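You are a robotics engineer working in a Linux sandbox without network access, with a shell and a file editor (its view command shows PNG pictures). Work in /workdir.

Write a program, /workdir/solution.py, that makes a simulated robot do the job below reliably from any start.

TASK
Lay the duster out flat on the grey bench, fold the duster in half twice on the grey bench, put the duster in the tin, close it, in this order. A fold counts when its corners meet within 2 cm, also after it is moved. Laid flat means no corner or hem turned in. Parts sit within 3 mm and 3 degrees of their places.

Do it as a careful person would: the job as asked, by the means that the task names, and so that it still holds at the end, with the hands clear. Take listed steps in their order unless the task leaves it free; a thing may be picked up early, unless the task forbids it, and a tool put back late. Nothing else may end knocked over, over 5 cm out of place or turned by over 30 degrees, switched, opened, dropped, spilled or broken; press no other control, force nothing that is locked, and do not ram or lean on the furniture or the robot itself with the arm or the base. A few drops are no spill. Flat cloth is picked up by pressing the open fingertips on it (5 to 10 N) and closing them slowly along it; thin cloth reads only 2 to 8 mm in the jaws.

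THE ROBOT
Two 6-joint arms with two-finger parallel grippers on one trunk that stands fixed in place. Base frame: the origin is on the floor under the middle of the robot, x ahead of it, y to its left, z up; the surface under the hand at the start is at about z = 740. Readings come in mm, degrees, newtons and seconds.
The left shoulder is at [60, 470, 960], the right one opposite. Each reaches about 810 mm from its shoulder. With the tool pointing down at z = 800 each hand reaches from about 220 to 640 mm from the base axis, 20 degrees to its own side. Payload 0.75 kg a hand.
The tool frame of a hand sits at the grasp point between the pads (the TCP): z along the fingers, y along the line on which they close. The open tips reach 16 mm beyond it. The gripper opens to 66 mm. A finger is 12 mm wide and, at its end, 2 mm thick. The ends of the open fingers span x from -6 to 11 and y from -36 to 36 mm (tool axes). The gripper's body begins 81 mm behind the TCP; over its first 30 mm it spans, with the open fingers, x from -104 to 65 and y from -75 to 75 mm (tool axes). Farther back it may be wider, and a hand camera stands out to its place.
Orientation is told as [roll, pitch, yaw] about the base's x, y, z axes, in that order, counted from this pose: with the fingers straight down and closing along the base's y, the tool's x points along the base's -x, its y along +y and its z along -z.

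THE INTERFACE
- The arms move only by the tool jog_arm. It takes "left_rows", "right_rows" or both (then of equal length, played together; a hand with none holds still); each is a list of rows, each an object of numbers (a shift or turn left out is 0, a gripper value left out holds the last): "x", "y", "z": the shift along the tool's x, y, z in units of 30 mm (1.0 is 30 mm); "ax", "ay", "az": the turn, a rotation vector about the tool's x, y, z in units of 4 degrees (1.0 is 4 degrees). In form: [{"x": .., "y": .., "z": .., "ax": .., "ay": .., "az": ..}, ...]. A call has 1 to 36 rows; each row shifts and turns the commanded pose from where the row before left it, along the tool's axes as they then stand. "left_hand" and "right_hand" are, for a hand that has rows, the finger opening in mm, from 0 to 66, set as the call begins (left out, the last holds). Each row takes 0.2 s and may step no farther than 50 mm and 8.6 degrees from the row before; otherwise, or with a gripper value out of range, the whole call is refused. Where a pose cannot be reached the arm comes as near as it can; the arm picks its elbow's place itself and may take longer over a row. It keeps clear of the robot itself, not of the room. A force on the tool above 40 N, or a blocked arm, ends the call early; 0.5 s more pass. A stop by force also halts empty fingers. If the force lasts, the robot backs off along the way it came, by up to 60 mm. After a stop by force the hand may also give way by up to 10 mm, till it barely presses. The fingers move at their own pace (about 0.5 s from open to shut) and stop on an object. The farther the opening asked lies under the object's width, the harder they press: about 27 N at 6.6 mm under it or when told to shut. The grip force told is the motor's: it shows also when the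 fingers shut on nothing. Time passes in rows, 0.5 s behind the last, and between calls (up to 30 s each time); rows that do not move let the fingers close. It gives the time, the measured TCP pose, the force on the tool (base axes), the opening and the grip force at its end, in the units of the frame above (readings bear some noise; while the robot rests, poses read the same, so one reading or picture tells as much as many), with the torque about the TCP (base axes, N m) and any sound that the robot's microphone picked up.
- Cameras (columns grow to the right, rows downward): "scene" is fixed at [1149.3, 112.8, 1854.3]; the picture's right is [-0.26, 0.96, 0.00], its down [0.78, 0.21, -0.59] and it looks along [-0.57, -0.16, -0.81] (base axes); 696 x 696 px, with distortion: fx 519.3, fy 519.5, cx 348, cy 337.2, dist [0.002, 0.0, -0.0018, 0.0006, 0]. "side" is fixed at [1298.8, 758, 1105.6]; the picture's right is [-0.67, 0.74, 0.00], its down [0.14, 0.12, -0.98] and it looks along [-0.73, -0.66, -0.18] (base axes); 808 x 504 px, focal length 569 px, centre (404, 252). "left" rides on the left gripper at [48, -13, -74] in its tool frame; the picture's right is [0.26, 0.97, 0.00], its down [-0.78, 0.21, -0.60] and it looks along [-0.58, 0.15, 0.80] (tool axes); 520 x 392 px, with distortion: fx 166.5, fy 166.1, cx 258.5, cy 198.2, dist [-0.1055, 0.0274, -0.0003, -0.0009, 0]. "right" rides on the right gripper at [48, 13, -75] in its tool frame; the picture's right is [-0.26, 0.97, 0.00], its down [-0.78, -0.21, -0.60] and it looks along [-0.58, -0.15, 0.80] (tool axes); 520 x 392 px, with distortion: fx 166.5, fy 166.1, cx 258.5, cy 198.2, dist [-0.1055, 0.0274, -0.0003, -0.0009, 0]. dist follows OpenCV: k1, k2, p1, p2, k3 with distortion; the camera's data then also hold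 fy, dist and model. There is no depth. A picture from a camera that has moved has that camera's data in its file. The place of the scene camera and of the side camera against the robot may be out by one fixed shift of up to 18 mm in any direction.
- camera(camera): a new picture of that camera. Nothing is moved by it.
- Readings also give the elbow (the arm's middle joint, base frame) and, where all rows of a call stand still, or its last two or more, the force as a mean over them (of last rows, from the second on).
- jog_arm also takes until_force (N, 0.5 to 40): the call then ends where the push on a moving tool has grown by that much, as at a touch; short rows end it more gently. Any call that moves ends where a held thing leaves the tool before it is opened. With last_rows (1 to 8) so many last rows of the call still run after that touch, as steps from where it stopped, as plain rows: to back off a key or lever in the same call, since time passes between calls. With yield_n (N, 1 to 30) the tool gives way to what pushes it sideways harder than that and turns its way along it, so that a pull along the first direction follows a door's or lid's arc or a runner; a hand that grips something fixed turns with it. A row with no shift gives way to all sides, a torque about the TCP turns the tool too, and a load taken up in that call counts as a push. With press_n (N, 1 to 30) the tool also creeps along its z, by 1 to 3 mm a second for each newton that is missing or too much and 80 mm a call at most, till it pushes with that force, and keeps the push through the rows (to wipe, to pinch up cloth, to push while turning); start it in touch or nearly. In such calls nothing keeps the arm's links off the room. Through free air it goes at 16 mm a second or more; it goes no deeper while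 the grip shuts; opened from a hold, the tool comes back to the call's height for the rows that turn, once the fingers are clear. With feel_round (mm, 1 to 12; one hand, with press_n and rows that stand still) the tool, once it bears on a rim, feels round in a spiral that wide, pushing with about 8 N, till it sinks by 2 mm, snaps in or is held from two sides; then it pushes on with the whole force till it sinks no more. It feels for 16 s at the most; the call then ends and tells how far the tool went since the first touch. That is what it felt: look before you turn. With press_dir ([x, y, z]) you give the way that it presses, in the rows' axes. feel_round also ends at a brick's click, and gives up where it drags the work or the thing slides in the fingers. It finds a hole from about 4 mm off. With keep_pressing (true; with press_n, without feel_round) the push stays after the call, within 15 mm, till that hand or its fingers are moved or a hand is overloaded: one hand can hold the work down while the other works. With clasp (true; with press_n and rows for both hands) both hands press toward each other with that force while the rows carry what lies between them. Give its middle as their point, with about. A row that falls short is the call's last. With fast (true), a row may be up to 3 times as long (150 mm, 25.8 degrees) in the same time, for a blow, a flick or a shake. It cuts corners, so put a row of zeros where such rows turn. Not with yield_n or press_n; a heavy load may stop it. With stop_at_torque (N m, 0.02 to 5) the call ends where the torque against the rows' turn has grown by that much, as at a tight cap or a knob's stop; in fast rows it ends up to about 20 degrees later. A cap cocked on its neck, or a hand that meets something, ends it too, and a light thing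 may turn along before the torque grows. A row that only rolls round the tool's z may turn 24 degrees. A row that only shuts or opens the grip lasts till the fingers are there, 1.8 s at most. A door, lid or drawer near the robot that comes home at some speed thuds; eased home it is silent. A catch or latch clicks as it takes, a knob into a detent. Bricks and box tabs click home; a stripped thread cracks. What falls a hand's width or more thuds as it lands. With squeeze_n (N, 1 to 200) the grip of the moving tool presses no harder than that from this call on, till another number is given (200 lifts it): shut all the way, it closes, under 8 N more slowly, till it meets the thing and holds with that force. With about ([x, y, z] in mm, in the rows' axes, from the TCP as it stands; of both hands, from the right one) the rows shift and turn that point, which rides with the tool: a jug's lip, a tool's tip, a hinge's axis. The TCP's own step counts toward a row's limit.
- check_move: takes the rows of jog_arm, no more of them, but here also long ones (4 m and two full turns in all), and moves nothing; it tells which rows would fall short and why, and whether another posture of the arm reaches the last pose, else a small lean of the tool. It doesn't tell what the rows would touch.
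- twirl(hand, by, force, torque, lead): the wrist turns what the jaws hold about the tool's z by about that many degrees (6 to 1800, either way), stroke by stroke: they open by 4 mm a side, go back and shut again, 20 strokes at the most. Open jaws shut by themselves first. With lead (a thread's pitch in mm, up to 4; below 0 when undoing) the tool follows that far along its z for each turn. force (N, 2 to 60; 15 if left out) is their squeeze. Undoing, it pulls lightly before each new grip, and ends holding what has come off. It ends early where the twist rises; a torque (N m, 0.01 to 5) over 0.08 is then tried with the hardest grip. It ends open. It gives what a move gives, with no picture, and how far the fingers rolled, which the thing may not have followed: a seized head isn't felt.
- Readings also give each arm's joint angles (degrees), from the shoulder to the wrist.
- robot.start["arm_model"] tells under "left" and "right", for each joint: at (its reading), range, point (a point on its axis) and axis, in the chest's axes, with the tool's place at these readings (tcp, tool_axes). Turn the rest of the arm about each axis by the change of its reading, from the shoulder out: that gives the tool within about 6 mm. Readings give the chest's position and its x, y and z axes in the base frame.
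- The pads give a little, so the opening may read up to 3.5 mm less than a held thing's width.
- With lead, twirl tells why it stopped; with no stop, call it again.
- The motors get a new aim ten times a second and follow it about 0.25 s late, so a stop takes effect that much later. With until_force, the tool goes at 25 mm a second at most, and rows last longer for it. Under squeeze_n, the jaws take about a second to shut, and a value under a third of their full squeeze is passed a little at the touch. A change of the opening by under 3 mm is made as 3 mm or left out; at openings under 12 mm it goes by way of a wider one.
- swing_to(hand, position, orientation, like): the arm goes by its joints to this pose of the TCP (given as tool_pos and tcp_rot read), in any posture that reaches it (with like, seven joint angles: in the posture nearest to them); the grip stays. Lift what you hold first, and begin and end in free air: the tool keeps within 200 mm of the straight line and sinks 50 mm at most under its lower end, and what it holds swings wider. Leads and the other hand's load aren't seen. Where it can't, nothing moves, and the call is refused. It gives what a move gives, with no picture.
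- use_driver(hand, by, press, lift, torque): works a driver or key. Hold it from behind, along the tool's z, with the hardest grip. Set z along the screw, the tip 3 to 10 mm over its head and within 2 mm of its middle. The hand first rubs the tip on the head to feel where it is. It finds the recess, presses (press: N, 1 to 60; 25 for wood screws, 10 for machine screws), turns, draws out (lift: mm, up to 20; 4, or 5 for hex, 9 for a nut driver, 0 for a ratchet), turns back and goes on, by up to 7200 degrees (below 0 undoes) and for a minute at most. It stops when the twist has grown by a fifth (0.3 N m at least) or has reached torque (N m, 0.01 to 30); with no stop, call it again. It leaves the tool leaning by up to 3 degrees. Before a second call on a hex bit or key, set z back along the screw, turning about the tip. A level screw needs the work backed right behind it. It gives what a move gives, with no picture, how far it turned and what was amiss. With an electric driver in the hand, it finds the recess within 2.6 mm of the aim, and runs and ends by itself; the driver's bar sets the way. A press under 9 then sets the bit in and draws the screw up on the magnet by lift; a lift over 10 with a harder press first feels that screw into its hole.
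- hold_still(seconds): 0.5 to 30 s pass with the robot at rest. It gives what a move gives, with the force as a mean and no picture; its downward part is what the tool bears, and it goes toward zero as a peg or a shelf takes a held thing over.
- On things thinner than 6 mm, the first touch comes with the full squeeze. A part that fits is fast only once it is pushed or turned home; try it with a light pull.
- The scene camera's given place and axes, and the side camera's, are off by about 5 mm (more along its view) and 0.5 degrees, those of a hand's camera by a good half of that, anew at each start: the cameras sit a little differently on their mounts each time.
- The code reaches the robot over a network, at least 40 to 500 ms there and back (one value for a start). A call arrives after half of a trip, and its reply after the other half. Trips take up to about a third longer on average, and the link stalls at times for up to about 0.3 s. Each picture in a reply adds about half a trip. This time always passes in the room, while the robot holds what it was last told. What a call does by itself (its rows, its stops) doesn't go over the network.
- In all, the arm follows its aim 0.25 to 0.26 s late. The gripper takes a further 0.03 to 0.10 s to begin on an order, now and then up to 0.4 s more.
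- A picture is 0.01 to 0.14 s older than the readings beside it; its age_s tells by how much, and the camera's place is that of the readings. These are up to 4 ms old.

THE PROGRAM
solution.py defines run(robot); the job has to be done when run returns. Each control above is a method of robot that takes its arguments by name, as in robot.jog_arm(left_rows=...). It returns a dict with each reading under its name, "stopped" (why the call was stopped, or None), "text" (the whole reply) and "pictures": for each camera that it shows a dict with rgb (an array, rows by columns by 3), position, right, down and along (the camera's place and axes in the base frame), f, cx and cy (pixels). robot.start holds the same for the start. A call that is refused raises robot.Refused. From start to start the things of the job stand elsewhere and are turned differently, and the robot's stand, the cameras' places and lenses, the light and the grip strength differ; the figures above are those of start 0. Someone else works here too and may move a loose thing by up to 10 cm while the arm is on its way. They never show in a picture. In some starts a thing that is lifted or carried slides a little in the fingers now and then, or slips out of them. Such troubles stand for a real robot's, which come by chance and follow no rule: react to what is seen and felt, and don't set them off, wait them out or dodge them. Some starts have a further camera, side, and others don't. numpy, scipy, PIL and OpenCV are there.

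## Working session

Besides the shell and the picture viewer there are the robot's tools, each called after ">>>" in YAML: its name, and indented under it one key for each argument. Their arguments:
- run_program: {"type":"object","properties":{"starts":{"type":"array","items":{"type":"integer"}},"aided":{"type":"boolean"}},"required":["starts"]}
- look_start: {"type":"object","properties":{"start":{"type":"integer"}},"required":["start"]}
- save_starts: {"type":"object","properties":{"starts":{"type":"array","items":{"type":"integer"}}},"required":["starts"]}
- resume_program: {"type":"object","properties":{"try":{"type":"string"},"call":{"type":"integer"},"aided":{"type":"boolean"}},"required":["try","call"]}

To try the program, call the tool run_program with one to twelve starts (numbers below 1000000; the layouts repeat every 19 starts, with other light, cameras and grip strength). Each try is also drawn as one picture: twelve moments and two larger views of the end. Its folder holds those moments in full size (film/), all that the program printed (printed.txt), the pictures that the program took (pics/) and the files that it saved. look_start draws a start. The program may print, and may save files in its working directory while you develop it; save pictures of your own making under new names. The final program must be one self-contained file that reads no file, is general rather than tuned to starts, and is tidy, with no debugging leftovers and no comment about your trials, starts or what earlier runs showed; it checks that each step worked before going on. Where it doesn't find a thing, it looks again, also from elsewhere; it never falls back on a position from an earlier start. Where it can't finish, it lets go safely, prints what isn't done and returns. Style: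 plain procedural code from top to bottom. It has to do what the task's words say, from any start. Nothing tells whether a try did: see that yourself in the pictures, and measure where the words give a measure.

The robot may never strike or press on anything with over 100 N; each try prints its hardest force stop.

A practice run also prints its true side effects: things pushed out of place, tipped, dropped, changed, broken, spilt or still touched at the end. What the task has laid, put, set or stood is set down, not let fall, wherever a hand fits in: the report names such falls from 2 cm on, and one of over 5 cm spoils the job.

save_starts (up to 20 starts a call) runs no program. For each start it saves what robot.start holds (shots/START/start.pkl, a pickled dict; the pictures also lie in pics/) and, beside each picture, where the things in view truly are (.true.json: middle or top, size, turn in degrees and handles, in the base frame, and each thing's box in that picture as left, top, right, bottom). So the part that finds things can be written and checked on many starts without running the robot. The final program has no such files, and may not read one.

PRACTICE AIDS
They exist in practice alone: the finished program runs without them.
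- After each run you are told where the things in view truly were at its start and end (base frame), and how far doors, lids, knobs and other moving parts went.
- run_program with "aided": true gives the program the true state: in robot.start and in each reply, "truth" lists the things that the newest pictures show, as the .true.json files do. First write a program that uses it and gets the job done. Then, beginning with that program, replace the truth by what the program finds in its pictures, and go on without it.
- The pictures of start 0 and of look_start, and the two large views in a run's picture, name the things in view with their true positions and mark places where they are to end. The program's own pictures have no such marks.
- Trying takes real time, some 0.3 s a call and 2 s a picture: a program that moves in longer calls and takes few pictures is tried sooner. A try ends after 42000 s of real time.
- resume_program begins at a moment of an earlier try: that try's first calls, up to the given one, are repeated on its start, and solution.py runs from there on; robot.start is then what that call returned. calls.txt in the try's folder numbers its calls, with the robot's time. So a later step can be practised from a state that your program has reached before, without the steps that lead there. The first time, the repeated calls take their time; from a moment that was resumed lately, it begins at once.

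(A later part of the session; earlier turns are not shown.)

```bash
cd /workdir; cat src/e_grips.py src/f_flatten.py
```

```text
# ---------------------------------------------------------------- room for the hands, and pinching cloth

HAND_BALLS = np.array([(0, 0, -50, 36), (0, 45, -112, 36), (0, -45, -112, 36), (-76, 0, -125, 36), (-36, 0, -115, 32),
                       (40, 0, -95, 26), (0, 0, -165, 45), (0, 0, -215, 45)], float)   # tool axes from the tips, radius
DECK_X, DECK_Z = 186.0, 836.0           # the front and the top of the robot's own deck
SPAN = 56.0                             # the opening at which cloth is pinched
HOLDS = 1.2                             # the least opening that tells of cloth in the jaws


def balls(pose):
    return pose[0] + HAND_BALLS[:, :3] @ pose[1].T


def hand_gap(a, b):
    """The room between two hands at these poses."""
    radii = HAND_BALLS[:, 3]
    return float((np.linalg.norm(balls(a)[:, None] - balls(b)[None], axis=2) - radii[:, None] - radii[None]).min())


def outside_square(thing, half, points):
    """How far points lie outside a square, seen from above."""
    offsets = np.asarray(points, float)[..., :2] - thing[:2]
    over = np.abs(np.stack([offsets @ toward(thing[2]), offsets @ toward(thing[2] + 90)], -1)) - half
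    return np.linalg.norm(np.maximum(over, 0), axis=-1)


def has_room(hand, pose, things=("lid", "tin")):
    """Whether the arm reaches the pose with the hand clear of the deck, the bench and the things."""
    centres, radii = balls(pose), HAND_BALLS[:, 3]
    room = [np.hypot(np.maximum(centres[:, 0] - DECK_X, 0), np.maximum(centres[:, 2] - DECK_Z, 0)) - radii,
            (centres[:, 2] - BENCH_Z - 10 - radii)[1:]]
    tips = pose[0] + np.outer([-33.0, 0.0, 33.0], pose[1][:, 1])
    centres, radii = np.vstack([centres, tips]), np.r_[radii, 6.0, 6.0, 6.0]
    for name, half, top in (("tin", TIN_HALF, TIN_HEIGHT), ("lid", LID_HALF, LID_TOP), ("lid", 15.0, 35.0)):
        if name in things:
            over = np.maximum(centres[:, 2] - BENCH_Z - top, 0)
            room.append(np.hypot(outside_square(S.things[name], half, centres), over) - radii - 6)
    return min(map(min, room)) > 0 and joints_for(hand, pose, 6.0) is not None


def yaw_for(hand, yaw):
    """The same yaw, counted so that the wrist can turn between any two of them."""
    return wrap(yaw + 45 * SIDE[hand]) - 45 * SIDE[hand]


def pinch_choices(hand, xy, closing):
    """The ways in which a hand can pinch at xy, its fingers closing along that heading: (cost, yaw, lean)."""
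    choices = []
    for yaw in (yaw_for(hand, closing + 90), yaw_for(hand, closing - 90)):
        for lean in (0.0, 12.0, -12.0, 24.0, -24.0, 34.0):
            pose = above(xy, 0.0), grip_axes(yaw, lean)
            if has_room(hand, pose) and has_room(hand, shifted(pose, 110 * UP)):
                choices.append((abs(lean) / 40 + abs(yaw + 45 * SIDE[hand]) / 200, yaw, lean))
    return choices


def pressing(hands, force):
    """The options that make hands press straight down."""
    way = unit(np.mean([aim_of(hand)[1].T @ -UP for hand in hands], 0))
    return dict(press_n=force, press_dir=[float(v) for v in way])


def touch_down(poses, force, grips=None, within=8.0):
    """Sets the fingertips down at these poses and presses; once more where the soft joints let them land beside."""
    aims = dict(poses)
    for _ in range(3):
        low = {hand: shifted(aim, 9 * UP) for hand, aim in aims.items()}
        move({hand: [shifted(aim, 35 * UP), low[hand]] for hand, aim in aims.items()}, 20.0, grips)
        settle(low, 2.0, 2)
        move({hand: shifted(aim, 2 * UP) for hand, aim in aims.items()}, 3.0, touching=True)
        still(aims, 6, **pressing(aims, force))
        misses = {hand: (pose_of(hand)[0] - poses[hand][0]) * [1, 1, 0] for hand in aims}
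        note("landed", *misses.values(), quiet=True)
        aims = {hand: shifted(aims[hand], -0.8 * miss) for hand, miss in misses.items() if norm(miss) > within}
        if not aims or any(joints_for(hand, aim, 0.5) is None for hand, aim in aims.items()):
            break


def level(hands, force):
    """Rolls the pressing hands till both fingertips bear alike, as the torque tells."""
    for _ in range(4):
        axes = {hand: unit(np.cross(aim_of(hand)[1][:, 1], UP)) for hand in hands}
        uneven = {hand: S.arm[hand].moment @ axes[hand] for hand in hands}
        note("level", *[f"{m:.2f}" for m in uneven.values()], quiet=True)
        goals = {hand: [turned(aim_of(hand), axes[hand] * np.clip(2.4 * moment, -0.9, 0.9))] * 2
                 for hand, moment in uneven.items() if abs(moment) > 0.13}
        if not goals:
            break
        move(goals, touching=True, **pressing(goals, force))


def holds(hand):
    return HOLDS < S.arm[hand].gap < 15


def pinch(poses, force=8.0, tries=2, within=8.0):
    """Presses the open fingertips on the cloth and closes them along it. Tells whether all hands hold some."""
    empty = dict(poses)
    for _ in range(tries):
        touch_down(empty, force, {hand: SPAN for hand in empty}, within)
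        level(empty, force)
        still(empty, 2, {hand: 7.0 for hand in empty}, **pressing(empty, force))
        move({hand: [shifted(aim_of(hand), 0.3 * UP), shifted(aim_of(hand), 0.6 * UP), shifted(pose, 16 * UP)]
              for hand, pose in empty.items()}, 6.0, {hand: 0.0 for hand in empty})
        note("pinch", [S.arm[hand].gap for hand in empty], quiet=all(map(holds, empty)))
        empty = {hand: pose for hand, pose in poses.items() if not holds(hand)}
        if not empty:
            return True
    return False


def let_go(hands):
    """Opens the fingers and draws them up off the cloth."""
    still(hands, 2, {hand: OPEN for hand in hands})
    move({hand: [raised(hand, 45.0), raised(hand, 100.0)] for hand in hands}, 20.0)


def set_down(hands):
    """Lowers what the hands hold to the bench, lets go and draws them up."""
    holding = [hand for hand in hands if holds(hand) and aim_of(hand)[0][2] > BENCH_Z + 20]
    if holding:
        move({hand: within_reach(hand, (above(aim_of(hand)[0], 12.0), aim_of(hand)[1])) for hand in holding}, 16.0)
    let_go(hands)


def see_corner(view, corner):
    """The corner as a hand's own camera shows it, or None where it is not there."""
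    outline, light = footprint(view, corner.place - 130, corner.place + 130)
    if outline is None:
        return None
    near = [other for other in find_corners(outline, light, view.place)
            if norm(other.place - corner.place) < 25 and light[other.index] > 0.45]
    if near:
        return min(near, key=lambda other: norm(other.place - corner.place) - 3 * other.merit).place
    nearest = outline[np.linalg.norm(outline - corner.place, axis=1).argmin()]
    return nearest if norm(nearest - corner.place) < 60 else None


def hanging_pose(hand, place, yaw, middle):
    """A pose near that yaw for holding cloth at the place, with all of the hand on its own side of y = middle."""
    inward = math.copysign(1.0, -SIDE[hand] * toward(yaw)[1])
    ways = [(lean + abs(swing) + 1.5 * abs(roll), swing, lean, roll)
            for lean in (10.0, 20.0, 30.0, 40.0) for swing in (0.0, 18.0, -18.0, 36.0, -36.0) for roll in (0.0, 15.0)]
    for _, swing, lean, roll in sorted(ways):
        pose = place, turn([0, -roll, 0]) @ grip_axes(yaw + swing, inward * lean)
        if (SIDE[hand] * (balls(pose)[:, 1] - middle) - HAND_BALLS[:, 3]).min() > 3 and has_room(hand, pose, ()):
            return pose
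    return None


def hanging_poses(x, y, apart, height, yaws):
    """Poses for both hands, so far apart along y, or None."""
    poses = {hand: hanging_pose(hand, above((x, y + SIDE[hand] * apart / 2), height), yaws[hand], y) for hand in HANDS}
    return None if any(pose is None for pose in poses.values()) else poses


def stretch(most):
    """Draws the hands apart till the cloth between them is just taut. Gives how far apart they are."""
    pulls = []
    while all(map(holds, HANDS)) and aim_of("left")[0][1] - aim_of("right")[0][1] < most:
        goals = {hand: shifted(aim_of(hand), [0.0, SIDE[hand] * 4.0, 0.0]) for hand in HANDS}
        if move(goals, 2.0, touching=True):
            break
        pulls.append((S.arm["right"].force[1] - S.arm["left"].force[1]) / 2)
        if pulls[-1] > (min(pulls[:-1]) + 2.5 if pulls[:-1] else 8.5):
            break
    apart = pose_of("left")[0][1] - pose_of("right")[0][1] - 6.0
    note("taut", apart)
    return apart


# ---------------------------------------------------------------- laying the duster flat

def free_middle(y):
    """The y nearest to this one at which the open duster has room between the tin and the lid."""
    right = square_corners(S.things["tin"], TIN_HALF)[:, 1].max()
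    left = square_corners(S.things["lid"], LID_HALF)[:, 1].min()
    spare = max(0.0, (left - right - DUSTER) / 2 - 50)
    return float(np.clip(y, (left + right) / 2 - spare, (left + right) / 2 + spare))


def hold_choices(hand, corner, way, body):
    """Ways to pinch a corner whose hem runs to the other hand (way 1: anticlockwise), such that the hand can then
    turn the cloth's body toward the heading body. One fingertip stands just off that hem, so that no flap is left over."""
    angle, choices = float(np.clip(corner.angle, 40.0, 100.0)), []
    side_hem = heading(corner.inward) + way * angle / 2
    swing = wrap(body - side_hem)
    for skew in (0.0, angle / 4, angle / 2):
        closing = side_hem - way * skew
        on_hem = corner.place + toward(side_hem - way * angle) * (13.0 - skew / 6) / toward(angle)[1]
        place = on_hem + toward(closing) * (SPAN / 2 - 6.0)
        choices += [SimpleNamespace(cost=cost + skew / 50 + abs(swing) / 150, corner=corner, yaw=yaw + swing,
                                    pose=(above(place, 0.0), grip_axes(yaw, lean)))
                    for cost, yaw, lean in pinch_choices(hand, place, closing) if -165 < SIDE[hand] * (yaw + swing) < 100]
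    return sorted(choices, key=lambda choice: choice.cost)


def pair_worth(first, second, between_them):
    """What it is worth to lift the duster by two corners with so much outline between them:
    most where they are likely to share a hem, and more the farther apart they lie."""
    apart, real = norm(second.place - first.place), expit([first.merit, second.merit])
    share_hem = expit(0.8 * np.log(real).sum() - 0.06 * max(0.0, between_them - DUSTER - 5)
                      - 0.16 * max(0.0, apart - DUSTER) + 0.014 * apart - 1.7)
    return 6.0 * share_hem + real.sum() + min(apart, 280.0) / 80


def choose_pair(outline, corners):
    """The best two corners that both hands can pinch: (heading of the cloth's body, a hold for each hand), or None."""
    pairs, known = [], {}
    for first, second in itertools.permutations(corners, 2):
        between_them = (second.index - first.index) % len(outline)
        if norm(second.place - first.place) > 90 and between_them < 0.55 * len(outline):
            for hands, body in ((HANDS, 0.0), (HANDS[::-1], 180.0)):
                slant = abs(wrap(heading(across(second.place - first.place)) - body))
                if slant < 115:
                    pairs.append((slant / 120 - pair_worth(first, second, between_them), body, hands, (first, second)))
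    best = np.inf, None
    for cost, body, hands, ends in sorted(pairs, key=lambda pair: pair[0]):
        if cost + 0.3 > best[0]:
            break
        keys = [(hand, corner.index, body) for hand, corner in zip(hands, ends)]
        for key, corner, way in zip(keys, ends, (1, -1)):
            if key not in known:
                known[key] = hold_choices(key[0], corner, way, body)
        for a, b in itertools.product(known[keys[0]], known[keys[1]]):
            total = cost + (a.cost + b.cost) / 2
            if total < best[0] and min(hand_gap(shifted(a.pose, rise * UP), b.pose) for rise in (-25, 0, 25)) > 16:
                best = total, (body, dict(zip(hands, (a, b))))
    return best[1]


def pinch_corners(grips):
    """Looks at the corners from just above and pinches them. Tells whether both hands hold cloth."""
    move({hand: shifted(grip.pose, 110 * UP) for hand, grip in grips.items()}, 40.0, {hand: OPEN for hand in grips})
    poses = {}
    for hand, grip in grips.items():
        place = see_corner(look(hand), grip.corner)
        if place is None:
            note("corner gone", hand)
            return False
        poses[hand] = shifted(grip.pose, np.r_[place - grip.corner.place, 0.0])
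    return hand_gap(*poses.values()) > 6 and pinch(poses, within=6.0)


def lay_path(way, y, apart, yaws):
    """For each hand the poses with which hanging cloth is trailed down along x, as flatly as the arms allow, or None."""
    near = max(bench_limits()[0][0] - 10, 225.0)
    for far in (545.0, 520.0, 495.0, 470.0, 440.0, 400.0):
        first, last = (near, min(far, 500.0)) if way > 0 else (far, near + 60)
        path = [hanging_poses(first + share * (last - first), y, apart, height, yaws)
                for share, height in ((0.0, 252.0), (0.2, 215.0), (0.9, 28.0), (1.0, 12.0), (1.0, 3.0))]
        if None not in path:
            return {hand: [poses[hand] for poses in path] for hand in HANDS}
    return None


def unpinch(way):
    """Opens the pressing fingers, which spreads the pleats, and strokes the hem flat with the hind fingertips."""
    move({hand: [turned(aim_of(hand), [0.0, -way * 2.0, 0.0])] * 3 for hand in HANDS}, touching=True, **pressing(HANDS, 5.0))
    still(HANDS, 3, {hand: OPEN for hand in HANDS}, **pressing(HANDS, 5.0))
    strokes = {}
    for hand in HANDS:
        place, axes = pose_of(hand)
        ahead = unit(axes[:, 1] * [1, 1, 0]) * np.sign(way * axes[0, 1])
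        strokes[hand] = [within_reach(hand, (place + advance * ahead + rise * UP, aim_of(hand)[1]))
                         for advance, rise in ((0, 32), (20, 28), (20, 2))]
    move(strokes, 14.0, touching=True)
    still(HANDS, 3, **pressing(HANDS, 4.0))
    move({hand: within_reach(hand, shifted(aim_of(hand), [way * 40.0, SIDE[hand] * 8.0, 0.0])) for hand in HANDS}, 8.0,
         touching=True, **pressing(HANDS, 4.0))
    move({hand: raised(hand, 60.0) for hand in HANDS}, 15.0)


def spread(body, grips):
    """With a corner in each hand: lifts the duster, draws its hem taut and lays it down, trailing behind the hands.
    Tells whether it could."""
    way, y, yaws = -toward(body)[0], free_middle(0.0), {hand: grips[hand].yaw for hand in HANDS}
    apart = norm((pose_of("left")[0] - pose_of("right")[0])[:2])
    hang = hanging_poses(370.0 - 70.0 * way, y, apart, 252.0, yaws)
    if hang is None:
        note("no hang", yaws, apart)
        return False
    move({hand: [raised(hand, 90.0), hang[hand]] for hand in HANDS}, 24.0)
    path = lay_path(way, y, stretch(330.0), yaws)
    if path is None:
        note("no path", yaws, apart)
        return False
    note("lay", path["left"][0][0][0], path["left"][-1][0][0], [S.arm[hand].gap for hand in HANDS], quiet=True)
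    move({hand: path[hand][:-1] for hand in HANDS}, 16.0)
    move({hand: path[hand][-1] for hand in HANDS}, 8.0, touching=True)
    unpinch(way)
    return True


def touch_pose(hand, places):
    """Tool axes with which the shut fingertips reach all these places on the bench."""
    out = heading(np.mean(places, 0) - S.arm[hand].points[1][:2])
    for lean in (0.0, 12.0, -12.0, 24.0, -24.0, 34.0):
        for yaw in (out, out + 40 * SIDE[hand], out - 40 * SIDE[hand]):
            axes = grip_axes(yaw, lean)
            if all(has_room(hand, (above(place, rise), axes)) for place in places for rise in (0.0, 60.0)):
                return axes
    return None


def pull_apart(tips, goals):
    """Presses a fingertip inside each of two opposite corners and slides the corners to their goals."""
    order = np.argsort(-tips[:, 1])
    poses, shifts = {}, {}
    for hand, i in zip(HANDS, order):
        place, shifts[hand] = tips[i] + 20.0 * unit(tips[1 - i] - tips[i]), np.r_[goals[i] - tips[i], 0.0]
        axes = touch_pose(hand, [place, place + shifts[hand][:2]])
        if axes is None:
            return False
        poses[hand] = above(place, 0.0), axes
    move({hand: shifted(pose, 60 * UP) for hand, pose in poses.items()}, 40.0, {hand: 0.0 for hand in HANDS})
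    touch_down(poses, 4.0)
    move({hand: shifted(aim_of(hand), shifts[hand]) for hand in HANDS}, 6.0, touching=True, **pressing(HANDS, 4.0))
    move({hand: raised(hand, 60.0) for hand in HANDS}, 15.0)
    return True


def smooth(outline):
    """Draws the duster's corners out to those of a square, one diagonal after the other."""
    tips = tips_of(outline)
    square = square_through(tips)
    square += np.clip([np.clip(square[0], 375.0, 440.0) - square[0], free_middle(0.0) - square[1], -wrap(square[2], 90.0)],
                      [-45.0, -15.0, -10.0], [45.0, 15.0, 10.0])
    goals = square_corners(square, DUSTER / 2)
    first = int(norm(tips[1] - tips[3]) < norm(tips[0] - tips[2]))
    note("smooth", norm(tips[0] - tips[2]), norm(tips[1] - tips[3]))
    return pull_apart(tips[first::2], goals[first::2])


def lies_open(outline, corners):
    """Whether all four corners show, so that what is left are rucks that can be drawn out."""
    tips = tips_of(outline)
    sharp = [corner.place for corner in corners if 62 < corner.angle < 115]
    return (cv2.contourArea(outline.astype(np.float32)) > 0.68 * DUSTER**2
            and all(any(norm(tip - place) < 8 for place in sharp) for tip in tips))


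def inner_places(outline):
    """Points well inside the outline, those farthest from its edge first."""
    points = outline[::12]
    points = np.vstack([points + share * (outline.mean(0) - points) for share in (0.3, 0.6, 1.0)])
    depths = np.array([cv2.pointPolygonTest(outline.astype(np.float32), tuple(map(float, p)), True) for p in points])
    return points[np.argsort(-depths)[:max(1, (depths > 15).sum())]]


def single_hold(outline, corners):
    """A hand and its pose for pinching the duster: at a corner if it can be, else anywhere, also in the tin."""
    spots = [(corner.place + 28 * corner.inward, [heading(corner.inward) + skew for skew in (0, 30, -30)]) for corner in corners]
    spots += [(place, [0.0, 90.0, 45.0, 135.0]) for place in inner_places(outline)]
    for place, closings in spots:
        hands = HANDS if place[1] > 0 else HANDS[::-1]
        if outside_square(S.things["tin"], TIN_INSIDE - 48, place) == 0:
            for yaw in S.things["tin"][2] + 90.0 * np.arange(4):
                pose = above(place, TIN_FLOOR), grip_axes(yaw)
                if has_room("right", pose, ()) and has_room("right", shifted(pose, 110 * UP), ()):
                    return "right", pose
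        for hand in hands:
            choices = [choice for closing in closings for choice in pinch_choices(hand, place, closing)]
            if choices:
                return hand, (above(place, 0.0), grip_axes(*min(choices)[1:]))
    raise Trouble("the duster lies out of reach")


def drag_out(outline, corners):
    """Lifts the duster with one hand till it hangs and trails it down along the middle of the bench."""
    hand, pose = single_hold(outline, corners)
    note("drag", hand, pose[0])
    move({hand: shifted(pose, 100 * UP)}, 40.0, {hand: OPEN})
    if pinch({hand: pose}):
        y, yaw = free_middle(0.0), -50.0 * SIDE[hand]
        path = [within_reach(hand, (above((x, y + SIDE[hand] * side), height), grip_axes(yaw, 20.0)))
                for x, side, height in ((250, -20, 280), (280, -10, 240), (470, 50, 40), (510, 60, 12))]
        move({hand: [raised(hand, 130.0), raised(hand, 260.0)] + path}, 20.0)
    set_down([hand])


def is_flat(outline):
    box, stray = box_round(outline)
    return is_sized(box, DUSTER, DUSTER, 14.0) and stray < 8.0


def lay_flat():
    """Works on the duster till it lies as a full square within both hands' reach. Gives its rectangle."""
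    areas, doubtful, failures = [], [], 0
    for _ in range(50):
        outline, corners = see_duster()
        if is_flat(outline) and first_fold_holds(box_round(outline)[0]) is not None:
            return box_round(outline)[0]
        areas.append(cv2.contourArea(outline.astype(np.float32)) / DUSTER**2)
        gaining = len(areas) < 3 or len(areas) < 7 and max(areas[-2:]) > max(areas[:-2]) + 0.02
        try:
            if gaining and lies_open(outline, corners) and smooth(outline):
                continue
            for corner in corners:
                corner.merit += S.chance.normal(0.0, 0.3) - sum(norm(corner.place - place) < 45 for place in doubtful)
            corners = sorted(corners, key=lambda corner: -corner.merit)[:7]
            pair = choose_pair(outline, corners) if failures < 3 else None
            if pair is None:
                areas, doubtful, failures = [], [], 0
                drag_out(outline, corners)
                continue
            confess(pair)
            doubtful, failures = doubtful + [hold.corner.place for hold in pair[1].values()] * 2, failures + 1
            if pinch_corners(pair[1]) and spread(*pair):
                areas, doubtful, failures = [], [aim_of(hand)[0][:2] + 35 * toward(pair[0]) for hand in HANDS], 0
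                continue
        except OutOfReach as reason:
            note(reason)
        set_down(HANDS)
    raise Trouble("the duster will not lie flat")
```

```bash
cd /workdir; cat src/g_fold.py src/h_lid.py src/i_main.py
```

```text
# ---------------------------------------------------------------- folding

HALF = DUSTER / 2
LAY = ((-135, 135, 0.4), (-130, 125, 0.5), (-110, 100, 0.6), (-70, 78, 0.8), (-20, 32, 1.0), (0, 11, 1.0))
LEAVE = ((-14, 23, 1.0), (30, 27, 1.0), (32, 90, 0.7))          # advance, height and share of the hand's tilt
FOLD_TILT, PACKET_TILT, SCOOP_TILT = 30.0, 40.0, 58.0


def lay_poses(pose, way, tilt, steps):
    """The poses with which a hand lays a hanging fold down toward the heading way; pose is upright, where it ends."""
    return [tilted((above(pose[0][:2] + advance * toward(way), height), pose[1]), way, share * tilt)
            for advance, height, share in steps]


def lay_down(paths):
    """Carries the folded edge through the paths' poses and leaves it by the last three. Tells whether it was held all the way."""
    move({hand: path[:-3] for hand, path in paths.items()}, 14.0)
    held = all(map(holds, paths))
    glance("side", quiet=True)
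    move({hand: path[-3] for hand, path in paths.items()}, 7.0, {hand: 44.0 for hand in paths})
    move({hand: path[-2:] for hand, path in paths.items()}, 12.0)
    return held


def first_fold_path(pose, start, end):
    """From a pinch on the duster's middle line: up, round to where the lay begins, down and away."""
    turning = [shifted(carried(pose, start, start + share * (end - [-135.0, 0.0, 0.0] - start)), height * UP)
               for share, height in ((0.0, 55.0), (0.2, 115.0), (0.6, 135.0))]
    turning[2] = tilted(turning[2], end[2], 0.3 * FOLD_TILT)
    return turning + lay_poses(carried(pose, start, end), end[2], FOLD_TILT, LAY + LEAVE)


def first_fold_holds(box):
    """Poses for both hands at the ends of the duster's middle line, with where the line is and where it is to go."""
    start = np.r_[box[:2], box[2] + 180.0]
    for y in (40.0, 10.0, -20.0):
        end, choices = np.array([352.0, free_middle(y), 180.0]), {}
        for hand in HANDS:
            place = box[:2] + SIDE[hand] * (HALF - 11) * toward(box[2] + 90)
            poses = [(cost, (above(place, 0.0), grip_axes(yaw, lean))) for cost, yaw, lean in pinch_choices(hand, place, box[2])]
            choices[hand] = [(cost, pose) for cost, pose in poses
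                             if all(has_room(hand, step) for step in first_fold_path(pose, start, end))]
        pairs = [(a + b, left, right) for a, left in choices["left"] for b, right in choices["right"] if hand_gap(left, right) > 16]
        if pairs:
            return dict(zip(HANDS, min(pairs, key=lambda pair: pair[0])[1:])), start, end
    return None


def see_strip():
    """The rectangle of the duster folded once, or None where it does not lie so."""
    strip, stray = box_round(see_duster()[0])
    return strip if is_sized(strip, HALF - 3, DUSTER - 6, 10.0) and stray < 20.0 else None


def fold_once(box):
    """Lifts the flat duster by its middle line, so that it hangs double, and lays it down. Gives the strip or None."""
    poses, start, end = first_fold_holds(box)
    move({hand: shifted(poses[hand], 110 * UP) for hand in HANDS}, 40.0, {hand: OPEN for hand in HANDS})
    for hand in HANDS:
        found = see_box(look(hand), box)
        if found is None:
            return None
        poses[hand] = carried(poses[hand], box, found)
    mark("fold1")
    if not pinch(poses, 9.0, within=4.0):
        let_go(HANDS)
        return None
    mark("pinched")
    glance("side")
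    held = lay_down({hand: [within_reach(hand, pose) for pose in first_fold_path(poses[hand], start, end)] for hand in HANDS})
    return see_strip() if held else None


def under_edge(xy, height, into, tilt, yaw):
    """The pose of the open hand, tilted to point toward the heading into, whose lower fingertip is at xy."""
    axes = tilted((None, grip_axes(yaw)), into + 180.0, tilt)[1]
    return above(xy, height) + (OPEN / 2 + 1) * axes[:, 1] * np.sign(axes[2, 1]), axes


def packet_place():
    """Where the left hand can lay the second fold so that the right can take it up: (x, y, heading from fold to hems)."""
    nearest = max(300.0, bench_limits()[0][0] + 72)
    for dx, y, into in itertools.product((0.0, -20.0, 20.0), (135.0, 150.0, 115.0, 175.0), (100.0, 90.0, 110.0, 80.0)):
        place = np.array([nearest + dx, y])
        laying = lay_poses((above(place, 0.0), grip_axes(into - 90)), into + 180, PACKET_TILT, LAY + LEAVE)
        taking = [under_edge(place + depth * toward(into), 0.0, into, SCOOP_TILT, into - 90) for depth in (-65.0, 20.0)]
        if all(has_room("left", pose) for pose in laying) and all(has_room("right", pose) for pose in taking):
            return np.r_[place, into]
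    raise Trouble("there is no room for the second fold")


def raise_ridge(strip):
    """Pinches the strip on its crease, which moves both layers, and lifts and draws it till a ridge stands right across
    its middle. Gives the rectangle that the strip then covers, or None."""
    hand, inward = "left", toward(strip[2])
    move({hand: (above(strip[:2] - 30 * inward, 120.0), grip_axes(strip[2]))}, 40.0, {hand: OPEN})
    strip = see_box(look(hand), strip)
    if strip is None:
        return None
    mark("ridge")
    for inset in (2.0, 5.0, 8.0):
        pose = above(strip[:2] - (strip[3] / 2 - inset) * inward, 0.0), grip_axes(strip[2])
        if pinch({hand: pose}, 9.0, 1, within=2.5):
            move({hand: [shifted(pose, np.r_[-15 * inward, 45.0]), shifted(pose, np.r_[-35 * inward, 60.0])]}, 10.0)
            break
    still([hand], 3, {hand: OPEN})
    guess = strip - np.r_[40 * inward, 0.0, 0.0, 62.0]
    move({hand: [raised(hand, 25.0), (above(guess[:2], 90.0), pose[1])]}, 20.0)
    view = look(hand)
    ridge, outline = see_box(view, guess, 0.45), footprint(view, guess[:2] - 200, guess[:2] + 200)[0]
    if ridge is None:
        return None
    longest = np.ptp(outline @ across(toward(ridge[2])))
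    note("ridge", ridge, longest, *tell_corners("side"))
    return ridge if 150 < ridge[4] < 192 and longest < 215 else None


def straighten_strip():
    """Draws the two ends of the crease apart. Gives the strip or None."""
    tips = tips_of(see_duster()[0])
    ends = tips[np.argsort(tips[:, 0])[:2]] + [7.0, 0.0]
    middle = np.array([max(ends[:, 0].mean(), 325.0), ends[:, 1].mean()])
    pull_apart(ends, middle + np.outer([1.0, -1.0], (HALF + 3) * unit(ends[0] - ends[1])))
    return see_strip()


def see_packet(into):
    """The rectangle of the duster folded twice, or None where it does not lie so."""
    packet, stray = box_round(see_duster()[0], into)
    return packet if is_sized(packet, HALF - 3, HALF - 3, 13.0) and stray < 18.0 else None


def fold_again(strip):
    """Takes the strip by a ridge across its middle and lays it down doubled. Gives the packet or None."""
    hand, end = "left", packet_place()
    for _ in range(4):
        ridge = raise_ridge(strip)
        if ridge is not None:
            break
        strip = straighten_strip()
        if strip is None:
            return None
    else:
        return None
    mark("fold2")
    pose = above(ridge[:2] + 5 * toward(strip[2]), 17.0), grip_axes(strip[2])
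    move({hand: [shifted(pose, 40 * UP), pose]}, 15.0)
    settle({hand: pose})
    still([hand], 3, {hand: 0.0})
    note("gripped", S.arm[hand].gap, *tell_corners("side"), quiet=True)
    if not holds(hand):
        let_go([hand])
        return None
    path = lay_poses((above(end, 0.0), grip_axes(end[2] - 90)), end[2] + 180, PACKET_TILT, LAY + LEAVE)
    held = lay_down({hand: [raised(hand, 120.0)] + path})
    return see_packet(end[2]) if held else None


# ---------------------------------------------------------------- into the tin

OVER_RIM = ((-50, 160, 0.3), (-140, 155, 0.5), (-140, 128, 0.7), (-90, 112, 0.8), (-45, 75, 1.0), (-15, 45, 1.0),
            (0, 28, 1.0), (0, 30, 1.0), (22, 48, 1.0), (25, 110, 0.8))
TIN_TILT = 35.0


def pin_pose(packet):
    """A pose in which the left hand's fingertips hold the packet down and leave room for the right hand."""
    into = packet[2]
    scoop = under_edge(packet[:2] - (packet[3] / 2 - 30) * toward(into), 0.0, into, SCOOP_TILT, into - 90)
    for tilt, way, yaw in itertools.product((18.0, 10.0, 0.0), (0.0, -40.0, -70.0), (-90.0, -120.0, -60.0)):
        pose = tilted((above(packet[:2] + 30 * toward(into), 0.0), grip_axes(into + yaw)), into + way, tilt)
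        if hand_gap(pose, scoop) > 0 and all(has_room("left", shifted(pose, rise * UP)) for rise in (-10.0, 70.0)):
            return pose
    raise OutOfReach("the left hand cannot pin the packet")


def take_packet(packet):
    """The left hand pins the packet while the right slides a finger under its folded edge and shuts.
    Tells whether the right hand holds it."""
    into, inward, pin = packet[2], toward(packet[2]), pin_pose(packet)
    edge = packet[:2] - packet[3] / 2 * inward
    move({"left": shifted(pin, 70 * UP), "right": within_reach("right", under_edge(edge - 40 * inward, 70.0, into, 45.0, into - 90))},
         40.0, {"left": 0.0, "right": OPEN})
    packet = see_box(look("right"), packet)
    if packet is None:
        return False
    edge = packet[:2] - packet[3] / 2 * toward(packet[2])
    touch_down({"left": pin}, 4.0)
    still(["left"], 2, keep_pressing=True, **pressing(["left"], 4.0))
    touch_down({"right": under_edge(edge - 15 * inward, 0.0, packet[2], SCOOP_TILT, packet[2] - 90)}, 2.0)
    move({"right": shifted(aim_of("right"), np.r_[45 * inward, 0.0])}, 5.0, touching=True, **pressing(["right"], 2.0))
    still(["right"], 3, {"right": 0.0})
    note("taken", S.arm["right"].gap, *tell_corners("side"))
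    move({"left": [raised("left", 70.0), parked("left")]}, 30.0, {"left": 0.0})
    if not holds("right"):
        still(["right"], 3, {"right": OPEN})
        move({"right": shifted(aim_of("right"), np.r_[-45 * inward, 25.0])}, 10.0)
        return False
    lifted = tilted((above(edge - 30 * inward, 140.0), grip_axes(into - 90)), into + 180, 35.0)
    move({"right": within_reach("right", lifted)}, 14.0)
    return holds("right")


def tin_path():
    """The right hand's poses for trailing the packet over the tin's rim and leaving it inside."""
    tin = S.things["tin"]
    for into in sorted(tin[2] + 90.0 * np.arange(4), key=lambda into: abs(wrap(into - 105.0))):
        path = lay_poses((above(tin[:2] - 30 * toward(into), 0.0), grip_axes(into - 90)), into + 180, TIN_TILT, OVER_RIM)
        if all(has_room("right", pose, ()) for pose in path):
            return path
    raise Trouble("the right hand cannot reach into the tin")


def lies_in_tin():
    """Looks into the tin from above. Tells whether the packet lies on its floor, still square."""
    tin, yaw = S.things["tin"], heading(-aim_of("right")[1][:, 0])
    move({"right": within_reach("right", (above(tin[:2] + 35 * toward(yaw), 135.0), grip_axes(yaw)))}, 30.0, {"right": OPEN})
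    view = look("right")
    S.things["tin"] = tin = fit_thing("tin", tin, view)[0]
    outline = footprint(view, tin[:2] - 200, tin[:2] + 200, TIN_FLOOR + 4)[0]
    if outline is None:
        return False
    witness(outline)
    box, stray = box_round(outline)
    return is_sized(box, HALF + 4, HALF + 4, 25.0) and stray < 26.0 and outside_square(tin, TIN_INSIDE + 2, outline).max() == 0


def put_in_tin(packet):
    """Carries the folded duster into the tin. Tells whether it lies there as it should."""
    locate("tin")
    for _ in range(3):
        if take_packet(packet):
            break
        packet = see_packet(packet[2])
        if packet is None:
            return False
    else:
        return False
    mark("carry")
    for _ in range(4):
        move({"right": tin_path()[0]}, 18.0)
        if see_closely("right", "tin"):
            break
        move({"right": parked("right")}, 18.0)
        locate("tin")
    mark("over")
    return holds("right") and lay_down({"right": tin_path()[1:]}) and lies_in_tin()


# ---------------------------------------------------------------- the lid

KNOB_HOLD = 14.0                        # the fingertips' height over the lid's underside when they hold its knob
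SEATED = 39.5                           # how much higher the lid lies on the tin than on the bench


def holds_knob(hand):
    return 20 < S.arm[hand].gap < 36


def knob_hold(hand, goal, lift, goal_lift):
    """A pose on the lid's knob from which the hand can carry the lid to the goal, and by how much it is then turned."""
    lid, choices = S.things["lid"], []
    for lean in (0.0, 10.0, 20.0, 30.0):
        for yaw in lid[2] + 90.0 * np.arange(4):
            pose = above(lid, KNOB_HOLD + lift), grip_axes(yaw, lean)
            for spin in wrap(goal[2] - lid[2], 90.0) + np.array([0.0, 90.0, -90.0]):
                end = shifted(carried(pose, lid, np.r_[goal[:2], lid[2] + spin]), (goal_lift - lift) * UP)
                if all(has_room(hand, shifted(p, rise * UP), ()) for p in (pose, end) for rise in (0.0, 75.0)):
                    awkward = abs(wrap(yaw + 25 * SIDE[hand])) + abs(wrap(yaw + spin + 25 * SIDE[hand]))
                    choices.append((awkward + abs(spin), pose, spin))
        if choices:
            return min(choices, key=lambda choice: choice[0])[1:]
    return None


def pick_lid(hand, goal, lift=0.0, goal_lift=0.0):
    """Grips the lid's knob. Gives the hand's pose, the lid's (x, y, yaw) and its turn on the way to the goal, or None."""
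    for rise in (75.0, 45.0):
        hold = knob_hold(hand, goal, lift, goal_lift)
        if hold is None:
            return None
        clear = raised(hand, max(0.0, hold[0][0][2] + rise - aim_of(hand)[0][2]))
        move({hand: [clear, shifted(hold[0], rise * UP)]}, 40.0, {hand: OPEN})
    hold = knob_hold(hand, goal, lift, goal_lift) if see_closely(hand, "lid", lift) else None
    if hold is None or move({hand: [shifted(hold[0], 28 * UP), hold[0]]}, 10.0):
        return None
    settle({hand: hold[0]}, 1.5, 2)
    still([hand], 2, {hand: 0.0})
    if not holds_knob(hand):
        return None
    pose, lid = pose_of(hand), S.things["lid"]
    closing = unit(pose[1][:2, 1])
    lid[:2] += closing * ((pose[0][:2] - lid[:2]) @ closing)
    centred = lid.copy()
    seen = see_closely(hand, "lid", lift)
    note("knob", seen, S.things["lid"] - centred, gauge()[0], quiet=True)
    return pose, S.things["lid"].copy(), hold[1]


def move_lid(hand, goal, lift=0.0):
    """Carries the lid to a place on the bench. Tells whether it then lies there."""
    hold = pick_lid(hand, goal, lift)
    if hold:
        pose, lid, spin = hold
        end = shifted(carried(pose, lid, np.r_[goal[:2], lid[2] + spin]), -lift * UP)
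        move({hand: [shifted(pose, 18 * UP), shifted(end, (lift + 18) * UP), shifted(end, 6 * UP)]}, 25.0)
        move({hand: shifted(end, -1.5 * UP)}, 3.0)
    let_go([hand])
    park()
    locate("lid")
    note("lid moved", bool(hold), S.things["lid"][:2] - goal[:2])
    return norm((S.things["lid"] - goal)[:2]) < 25


def clear_lid():
    """Sets the lid aside, to the left, if it lies where the duster is to be spread."""
    for _ in range(5):
        if square_corners(S.things["lid"], LID_HALF)[:, 1].min() > 295:
            return
        x, y = np.clip(S.things["lid"][0], 300.0, 450.0), min(425.0, bench_limits(95.0)[1][1])
        move_lid("left", np.array([x, y, 0.0]))
    raise Trouble("the lid could not be set aside")


def passing_place():
    """A place beside the tin where both hands reach the lid."""
    return np.array([340.0, max(10.0, square_corners(S.things["tin"], TIN_HALF)[:, 1].max() + 140), S.things["tin"][2]])


def height_seen(name, place, pose, lift=0.0):
    """How much higher than told the thing's corners are, as the right hand's camera shows them from this pose."""
    move({"right": pose}, 30.0, {"right": OPEN})
    thing, agree, heights = fit_thing(name, place, look("right"), lift, loose=True)
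    note("height", name, thing - place, agree, heights)
    return heights if agree >= 16 else None


def put_lid_on():
    """Measures the tin from where the hand will let go of the lid, then fetches the lid and sets it on.
    Gives whether it is seated, or None if it never got to the tin."""
    hand = "right"
    hold = knob_hold(hand, S.things["tin"], 0.0, SEATED)
    if hold is None:
        return None
    end = shifted(carried(hold[0], S.things["lid"], np.r_[S.things["tin"][:2], S.things["lid"][2] + hold[1]]), SEATED * UP)
    lookout = shifted(end, 75 * UP)
    rim = height_seen("tin", S.things["tin"], lookout)
    move({hand: shifted(end, 45 * UP)}, 20.0)
    if rim is None or not see_closely(hand, "tin"):
        return None
    move({hand: end}, 10.0)
    see_closely(hand, "tin")
    hold = pick_lid(hand, S.things["tin"], 0.0, SEATED)
    tin = S.things["tin"]
    found, agree, _ = fit_thing("tin", tin, look("scene"))
    note("tin again", found - tin, agree)
    if not hold or agree < 8 or norm((found - tin)[:2]) > 9:
        let_go([hand])
        return None
    pose, lid, spin = hold
    S.things["lid"] = np.r_[tin[:2], lid[2] + spin + wrap(tin[2] - lid[2] - spin, 90.0)]
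    end = shifted(carried(pose, lid, S.things["lid"]), SEATED * UP)
    move({hand: [shifted(pose, (SEATED + 24) * UP), shifted(end, 24 * UP), shifted(end, 12 * UP)]}, 25.0)
    settle({hand: shifted(end, 12 * UP)}, 0.8, 3)
    move({hand: shifted(end, 1 * UP)}, 3.0, touching=True)
    still([hand], 5, **pressing([hand], 4.0))
    note("down", pose_of(hand)[0] - end[0], S.arm[hand].gap)
    still([hand], 2, {hand: OPEN})
    move({hand: raised(hand, 45.0)}, 20.0)
    top = height_seen("lid", S.things["lid"], lookout, SEATED)
    note("free", lid_on_tin())
    return top is not None and top.mean() - rim.mean() < 2.5 and np.ptp(top - rim) < 5.0


def close_tin():
    """Passes the lid from the left hand to the right and sets it on the tin, again if it does not sit."""
    for _ in range(8):
        park()
        locate("lid")
        locate("tin")
        mark("lid")
        if S.things["lid"][1] > passing_place()[1] + 40 or knob_hold("right", S.things["tin"], 0.0, SEATED) is None:
            move_lid("left", passing_place())
            continue
        seated = put_lid_on()
        if seated:
            return
        if seated is not None:
            park()
            locate("lid", SEATED)
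            move_lid("right", passing_place(), SEATED + 3)
    raise Trouble("the lid does not sit on the tin")


# ---------------------------------------------------------------- the job

def pack_duster():
    """Lays the duster flat, folds it twice and puts it in the tin; begins again where a step has gone wrong."""
    for _ in range(7):
        park()
        locate("tin")
        locate("lid")
        clear_lid()
        square = lay_flat()
        mark("flat")
        try:
            strip = fold_once(square)
            mark("strip")
            packet = None if strip is None else fold_again(strip)
            mark("packet")
            if packet is not None and put_in_tin(packet):
                return
        except OutOfReach as reason:
            note(reason)
        set_down(HANDS)
    raise Trouble("the duster is not folded and in the tin")


def run(robot):
    begin(robot)
    left_to_do = "lay the duster flat, fold it twice, put it in the tin, close the tin"
    try:
        if not calibrate():
            park()
            calibrate()
        mark("cal")
        pack_duster()
        left_to_do = "close the tin"
        close_tin()
        park()
    except (Trouble, robot.Refused) as reason:
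        print(f"Stopped: {reason}. Not done: {left_to_do}.")
        set_down(HANDS)
```

```bash
cd /workdir; cat dev/hooks.py dev/full.py dev/build.sh dev/brief.sh; cat dev/sees.py dev/lays.py dev/resume.py; ls runs | tail -30; ls runs/035_start9 | head -20
```

```text
# ================================================================ development hooks
import pickle, copy, traceback, base64, zlib, time as _time
np.set_printoptions(precision=1, suppress=True, linewidth=250)
LOG = []
class Spy:
    def __init__(self, robot):
        self.robot, self.start, self.Refused = robot, robot.start, robot.Refused
        self.n = CALL0
        self.truth = {t['name']: t for t in robot.start.get('truth') or []}
    def __getattr__(self, name):
        def call(**kw):
            if getattr(S, 'reply', {}).get('time', 0) > LIMIT: raise SystemError('time limit')
            r = getattr(self.robot, name)(**kw); self.n += 1
            self.truth.update({t['name']: t for t in r.get('truth') or []})
            e = {k: v for k, v in r.items() if k not in ('pictures',)}
            e['pictures'] = {c: {k: v for k, v in p.items() if k != 'rgb'} for c, p in (r.get('pictures') or {}).items()}
            LOG.append(('call', self.n, name, kw, e))
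            return r
        return call
CALL0 = 0
VERBOSE = True
LIMIT = 1e9
def state():
    return copy.deepcopy({k: v for k, v in vars(S).items() if k not in ('robot', 'reply', 'views', 'scene')})
def mark(tag):
    LOG.append(('mark', S.robot.n, tag, state(), copy.deepcopy(S.robot.truth)))
def say(*a):
    line = ' '.join([f'[{S.robot.n} {S.reply["time"]:.0f}s]'] + [f'{x:.1f}' if isinstance(x, float) else str(x) for x in a]); LOG.append(('say', S.robot.n, line))
    if VERBOSE: print(line)
def true_corners():
    return np.array(S.robot.truth['duster']['own_corners'])
def dev_run(robot, body):
    t0 = _time.time(); spy = Spy(robot)
    try:
        body(spy)
    except Exception:
        print(traceback.format_exc()[-500:] if 'time limit' not in traceback.format_exc()[-40:] else 'time limit')
    finally:
        try: mark('end')
        except Exception: pass
        pickle.dump(LOG, open('log.pkl', 'wb')); print('wall', round(_time.time() - t0))
def restore(robot, blob):
    vars(S).update(pickle.loads(zlib.decompress(base64.b64decode(blob)))); S.robot = robot; S.reply = robot.start
def gauge():
    T = S.robot.truth; d = lambda n, k: np.r_[S.things[n][:2] - T[k]['centre'][:2], wrap(S.things[n][2] - T[k]['yaw'], 90)]
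    return d('lid', 'blue lid'), d('tin', 'tin')
def note(*a, quiet=False):
    LOG.append(('note', S.robot.n, a))
    if not quiet: say(*a)
def glance(*cams):
    for c in cams:
        try: S.robot.camera(camera=c)
        except S.robot.Refused: pass
def layout(robot):
    T = {t['name']: t for t in robot.start['truth']}
    return int(np.linalg.norm(np.array(TINS) - T['tin']['centre'][:2], axis=1).argmin())
TINS = [[499, -421], [355, -218], [409, -307], [430, -221], [465, -358], [511, -316], [470, -388], [400, -286], [366, -282], [374, -369], [398, -328], [408, -233], [406, -460], [281, -322], [475, -399], [433, -280], [391, -371], [430, -285], [519, -394]]
def lid_on_tin():
    T = S.robot.truth; l, t = T['blue lid'], T['tin']
    return np.r_[np.array(l['centre']) - t['centre'], wrap(l['yaw'] - t['yaw'], 90), l['tilt']]
def rect_of(outline):
    (cx, cy), (w, h), a = cv2.minAreaRect(outline.astype(np.float32)); 
    while abs(a) > 45: a, w, h = a - math.copysign(90, a), h, w
    return np.array([cx, cy]), np.array([w, h]), a
def glance(*cams, quiet=False):
    for c in cams:
        try: S.robot.camera(camera=c)
        except S.robot.Refused: pass
def spread_of():
    C = true_corners(); D = np.linalg.norm(C[:, None] - C[None], axis=2)
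    return np.sort(D[np.triu_indices(4, 1)]).round().astype(int)
def tell_corners(cam=None):
    if cam: glance(cam)
    return (spread_of(),) if 'duster' in S.robot.truth else ()
def witness(outline):
    box, stray = box_round(outline); mark('see'); D = S.robot.truth.get('duster')
    say('SEE', box[3:].round().astype(int), f'stray {stray:.0f} area {cv2.contourArea(outline.astype(np.float32)) / 240**2:.2f}', *((f"| open {D['lies_open']}", spread_of(), f"top {D['top_z'] - 740:.0f}") if D else ()))
def confess(pair):
    if 'duster' in S.robot.truth:
        C = true_corners(); D = {h: np.linalg.norm(C[:, :2] - g.corner.place, axis=1) for h, g in pair[1].items()}
        say('pair', pair[0], *[f'{h[0]} c{d.argmin()}/{d.min():.0f}' for h, d in D.items()])
_gauge, _lid_on_tin = gauge, lid_on_tin
def gauge(): return _gauge() if 'tin' in S.robot.truth else (None, None)
def lid_on_tin(): return _lid_on_tin() if 'tin' in S.robot.truth else None
job = run
VERBOSE = False
LIMIT = 640
def run(robot): dev_run(robot, job)
#!/bin/bash
cd /workdir; cat src/*.py dev/hooks.py "$@" > solution.py; python3 -m py_compile solution.py && rm -rf __pycache__ && echo BUILD OK
#!/bin/bash
python3 /workdir/dev/says.py "$@" | grep -v calibrated | sed -E 's/SEE \[([0-9]+) ([0-9]+)\] s([0-9]+) a[0-9.]+ \| (0\.[6-9][0-9]*|1\.0|0\.[0-5][0-9]*) \[[0-9]+ [0-9]+ ([0-9]{2,3}) ([0-9]{3}) [0-9 ]+\] top [0-9]+/\1x\2 s\3 =\4/; s/SEE //; s/ [0-9]+s / /; s/^ [0-9]+ (pair|taut|smooth|pinch)/\1/; s/\.[0-9]( |$)/\1/g; s/ a0\.[0-9]+ \|//' | cut -c1-100 | awk '/^==/{printf "\n%s\n",$0;next}{printf "%s;",$0}'; echo
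# usage: sees.py cols run[:first:last] ...   plan views round the duster at every look
exec(open('dev/lib.py').read())
L=[]; cols=int(sys.argv[1]); W=1500//cols
for spec in sys.argv[2:]:
    run,a,b=(spec.split(':')+['0','99999'])[:3] if ':' not in spec else spec.split(':'); log=load_run(run); prev=''
    for e in log:
        if e[0]=='say' and ('pair' in e[2] or 'smooth' in e[2] or 'drag' in e[2]): prev=' '.join(e[2].split()[2:]).replace('pair ','').replace('.0 ',' ')[:24]
        if e[0]=='mark' and e[2] in('see',) and int(a)<=e[1]<=int(b):
            use(e); c=[x for x in log if x[0]=='call' and x[1]<=e[1] and 'scene' in x[4]['pictures']][-1]; v=view_of(c); st=340/W
            o=footprint(v,*bench_limits(-30.))[0]
            if o is None: continue
            lo=(o.min(0)+o.max(0))/2-170
            im=label(label(u8(plan_view(v,lo,lo+339.9,1.5,st)),f'{run[4:]} {e[1]}'),prev,W-5); prev=''
            if e[4]:
              off=S.things['tin'][:2]-e[4]['tin']['centre'][:2]
              for k,p in enumerate(np.array(e[4]['duster']['own_corners'])):
                q=((p[:2]+off-lo)[::-1]/st).astype(int); cv2.circle(im,tuple(map(int,q)),2,(255,0,0),1); cv2.putText(im,f'{k}'+(f':{p[2]-740:.0f}' if p[2]>744 else ''),(int(q[0])+4,int(q[1])),0,0.4,(0,90,0),1)
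            L.append(im)
sheet(L,cols)
# per lay: which true corners were tucked before and after
exec(open('/workdir/dev/lib.py').read())
import re
def status(log,e):
    use(e); c=[x for x in log if x[0]=='call' and x[1]<=e[1] and 'scene' in x[4]['pictures']][-1]; v=view_of(c)
    o=footprint(v,*bench_limits(-30.))[0]
    if o is None: return None
    D=e[4]['duster']; C=np.array(D['own_corners']); P=C[:,:2]+S.things['tin'][:2]-e[4]['tin']['centre'][:2]
    hull=cv2.convexHull(o.astype(np.float32))
    for _ in range(2):
        near=np.array([o[np.linalg.norm(o-p,axis=1).argmin()] for p in P]); 
    cs=find_corners(o,footprint(v,*bench_limits(-30.))[1],v.place)
    d=np.array([min([norm(c.place-p) for c in cs]+[99]) for p in P])
    return D['lies_open'],d,C[:,2]-740
for r in sys.argv[1:]:
  for d in sorted(glob.glob(f'/workdir/runs/{r}*')):
    log=load_run(d.split('/')[-1]); prev=None; act=''; out=[]
    for e in log:
        if e[0]=='say':
            m=re.search(r'pair (\S+) . c(\d)/(\d+) . c(\d)/(\d+)',e[2])
            if m: act=f"{'>' if m[1][0]=='1' else '<'}{m[2]}{m[4]}"
            elif 'smooth' in e[2]: act='s'
            elif 'drag' in e[2]: act='D'
        if e[0]=='mark' and e[2]=='see':
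            st=status(log,e)
            if st is None: continue
            bad=''.join(str(k) for k in range(4) if st[1][k]>15)
            out.append(f"{act} {st[0]*100:.0f}"+(f"[{bad}]" if bad and st[0]>0.7 else '*' if st[0]>0.7 else '')); act='|'
    print(d[-7:],' '.join(out))
# usage: resume.py run:call ... > dev/blobs.py
exec(open('/workdir/dev/lib.py').read())
import base64, zlib
print('BLOBS = [')
for a in sys.argv[1:]:
    run, n = a.split(':'); n = int(n); log = load_run(run)
    m = [e for e in log if e[0] == 'mark' and e[1] == n][-1]; t = ([0] + [e[4]['time'] for e in log if e[0] == 'call' and e[1] <= n and 'time' in e[4]])[-1]
    key = m[4]['duster']['own_corners'] if m[4] and 'duster' in m[4] else None
    print(f' ({key}, {t}, {n}, {a!r}, {base64.b64encode(zlib.compress(pickle.dumps(m[3]))).decode()!r}),')
print(']')
print('''def resumed(robot):
    D = robot.truth.get('duster')
    key, t, n, name, blob = min(BLOBS, key=lambda b: norm(np.array(b[0]) - D['own_corners'])) if D and len(BLOBS) > 1 else BLOBS[0]
    restore(robot, blob); robot.n = n; S.reply = {'time': t}; print('resumed', name); mark('cal'); return name''')
028_start13
029_start13
030_start13
031_start13
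032_start0
032_start1
032_start10
032_start11
032_start2
032_start3
032_start4
032_start5
032_start6
032_start7
032_start8
032_start9
033_start4
034_start4
035_start0
035_start1
035_start12
035_start13
035_start14
035_start15
035_start16
035_start17
035_start18
035_start3
035_start5
035_start9
calls.txt
film
film.png
log.pkl
pics
printed.txt
solution.py
```

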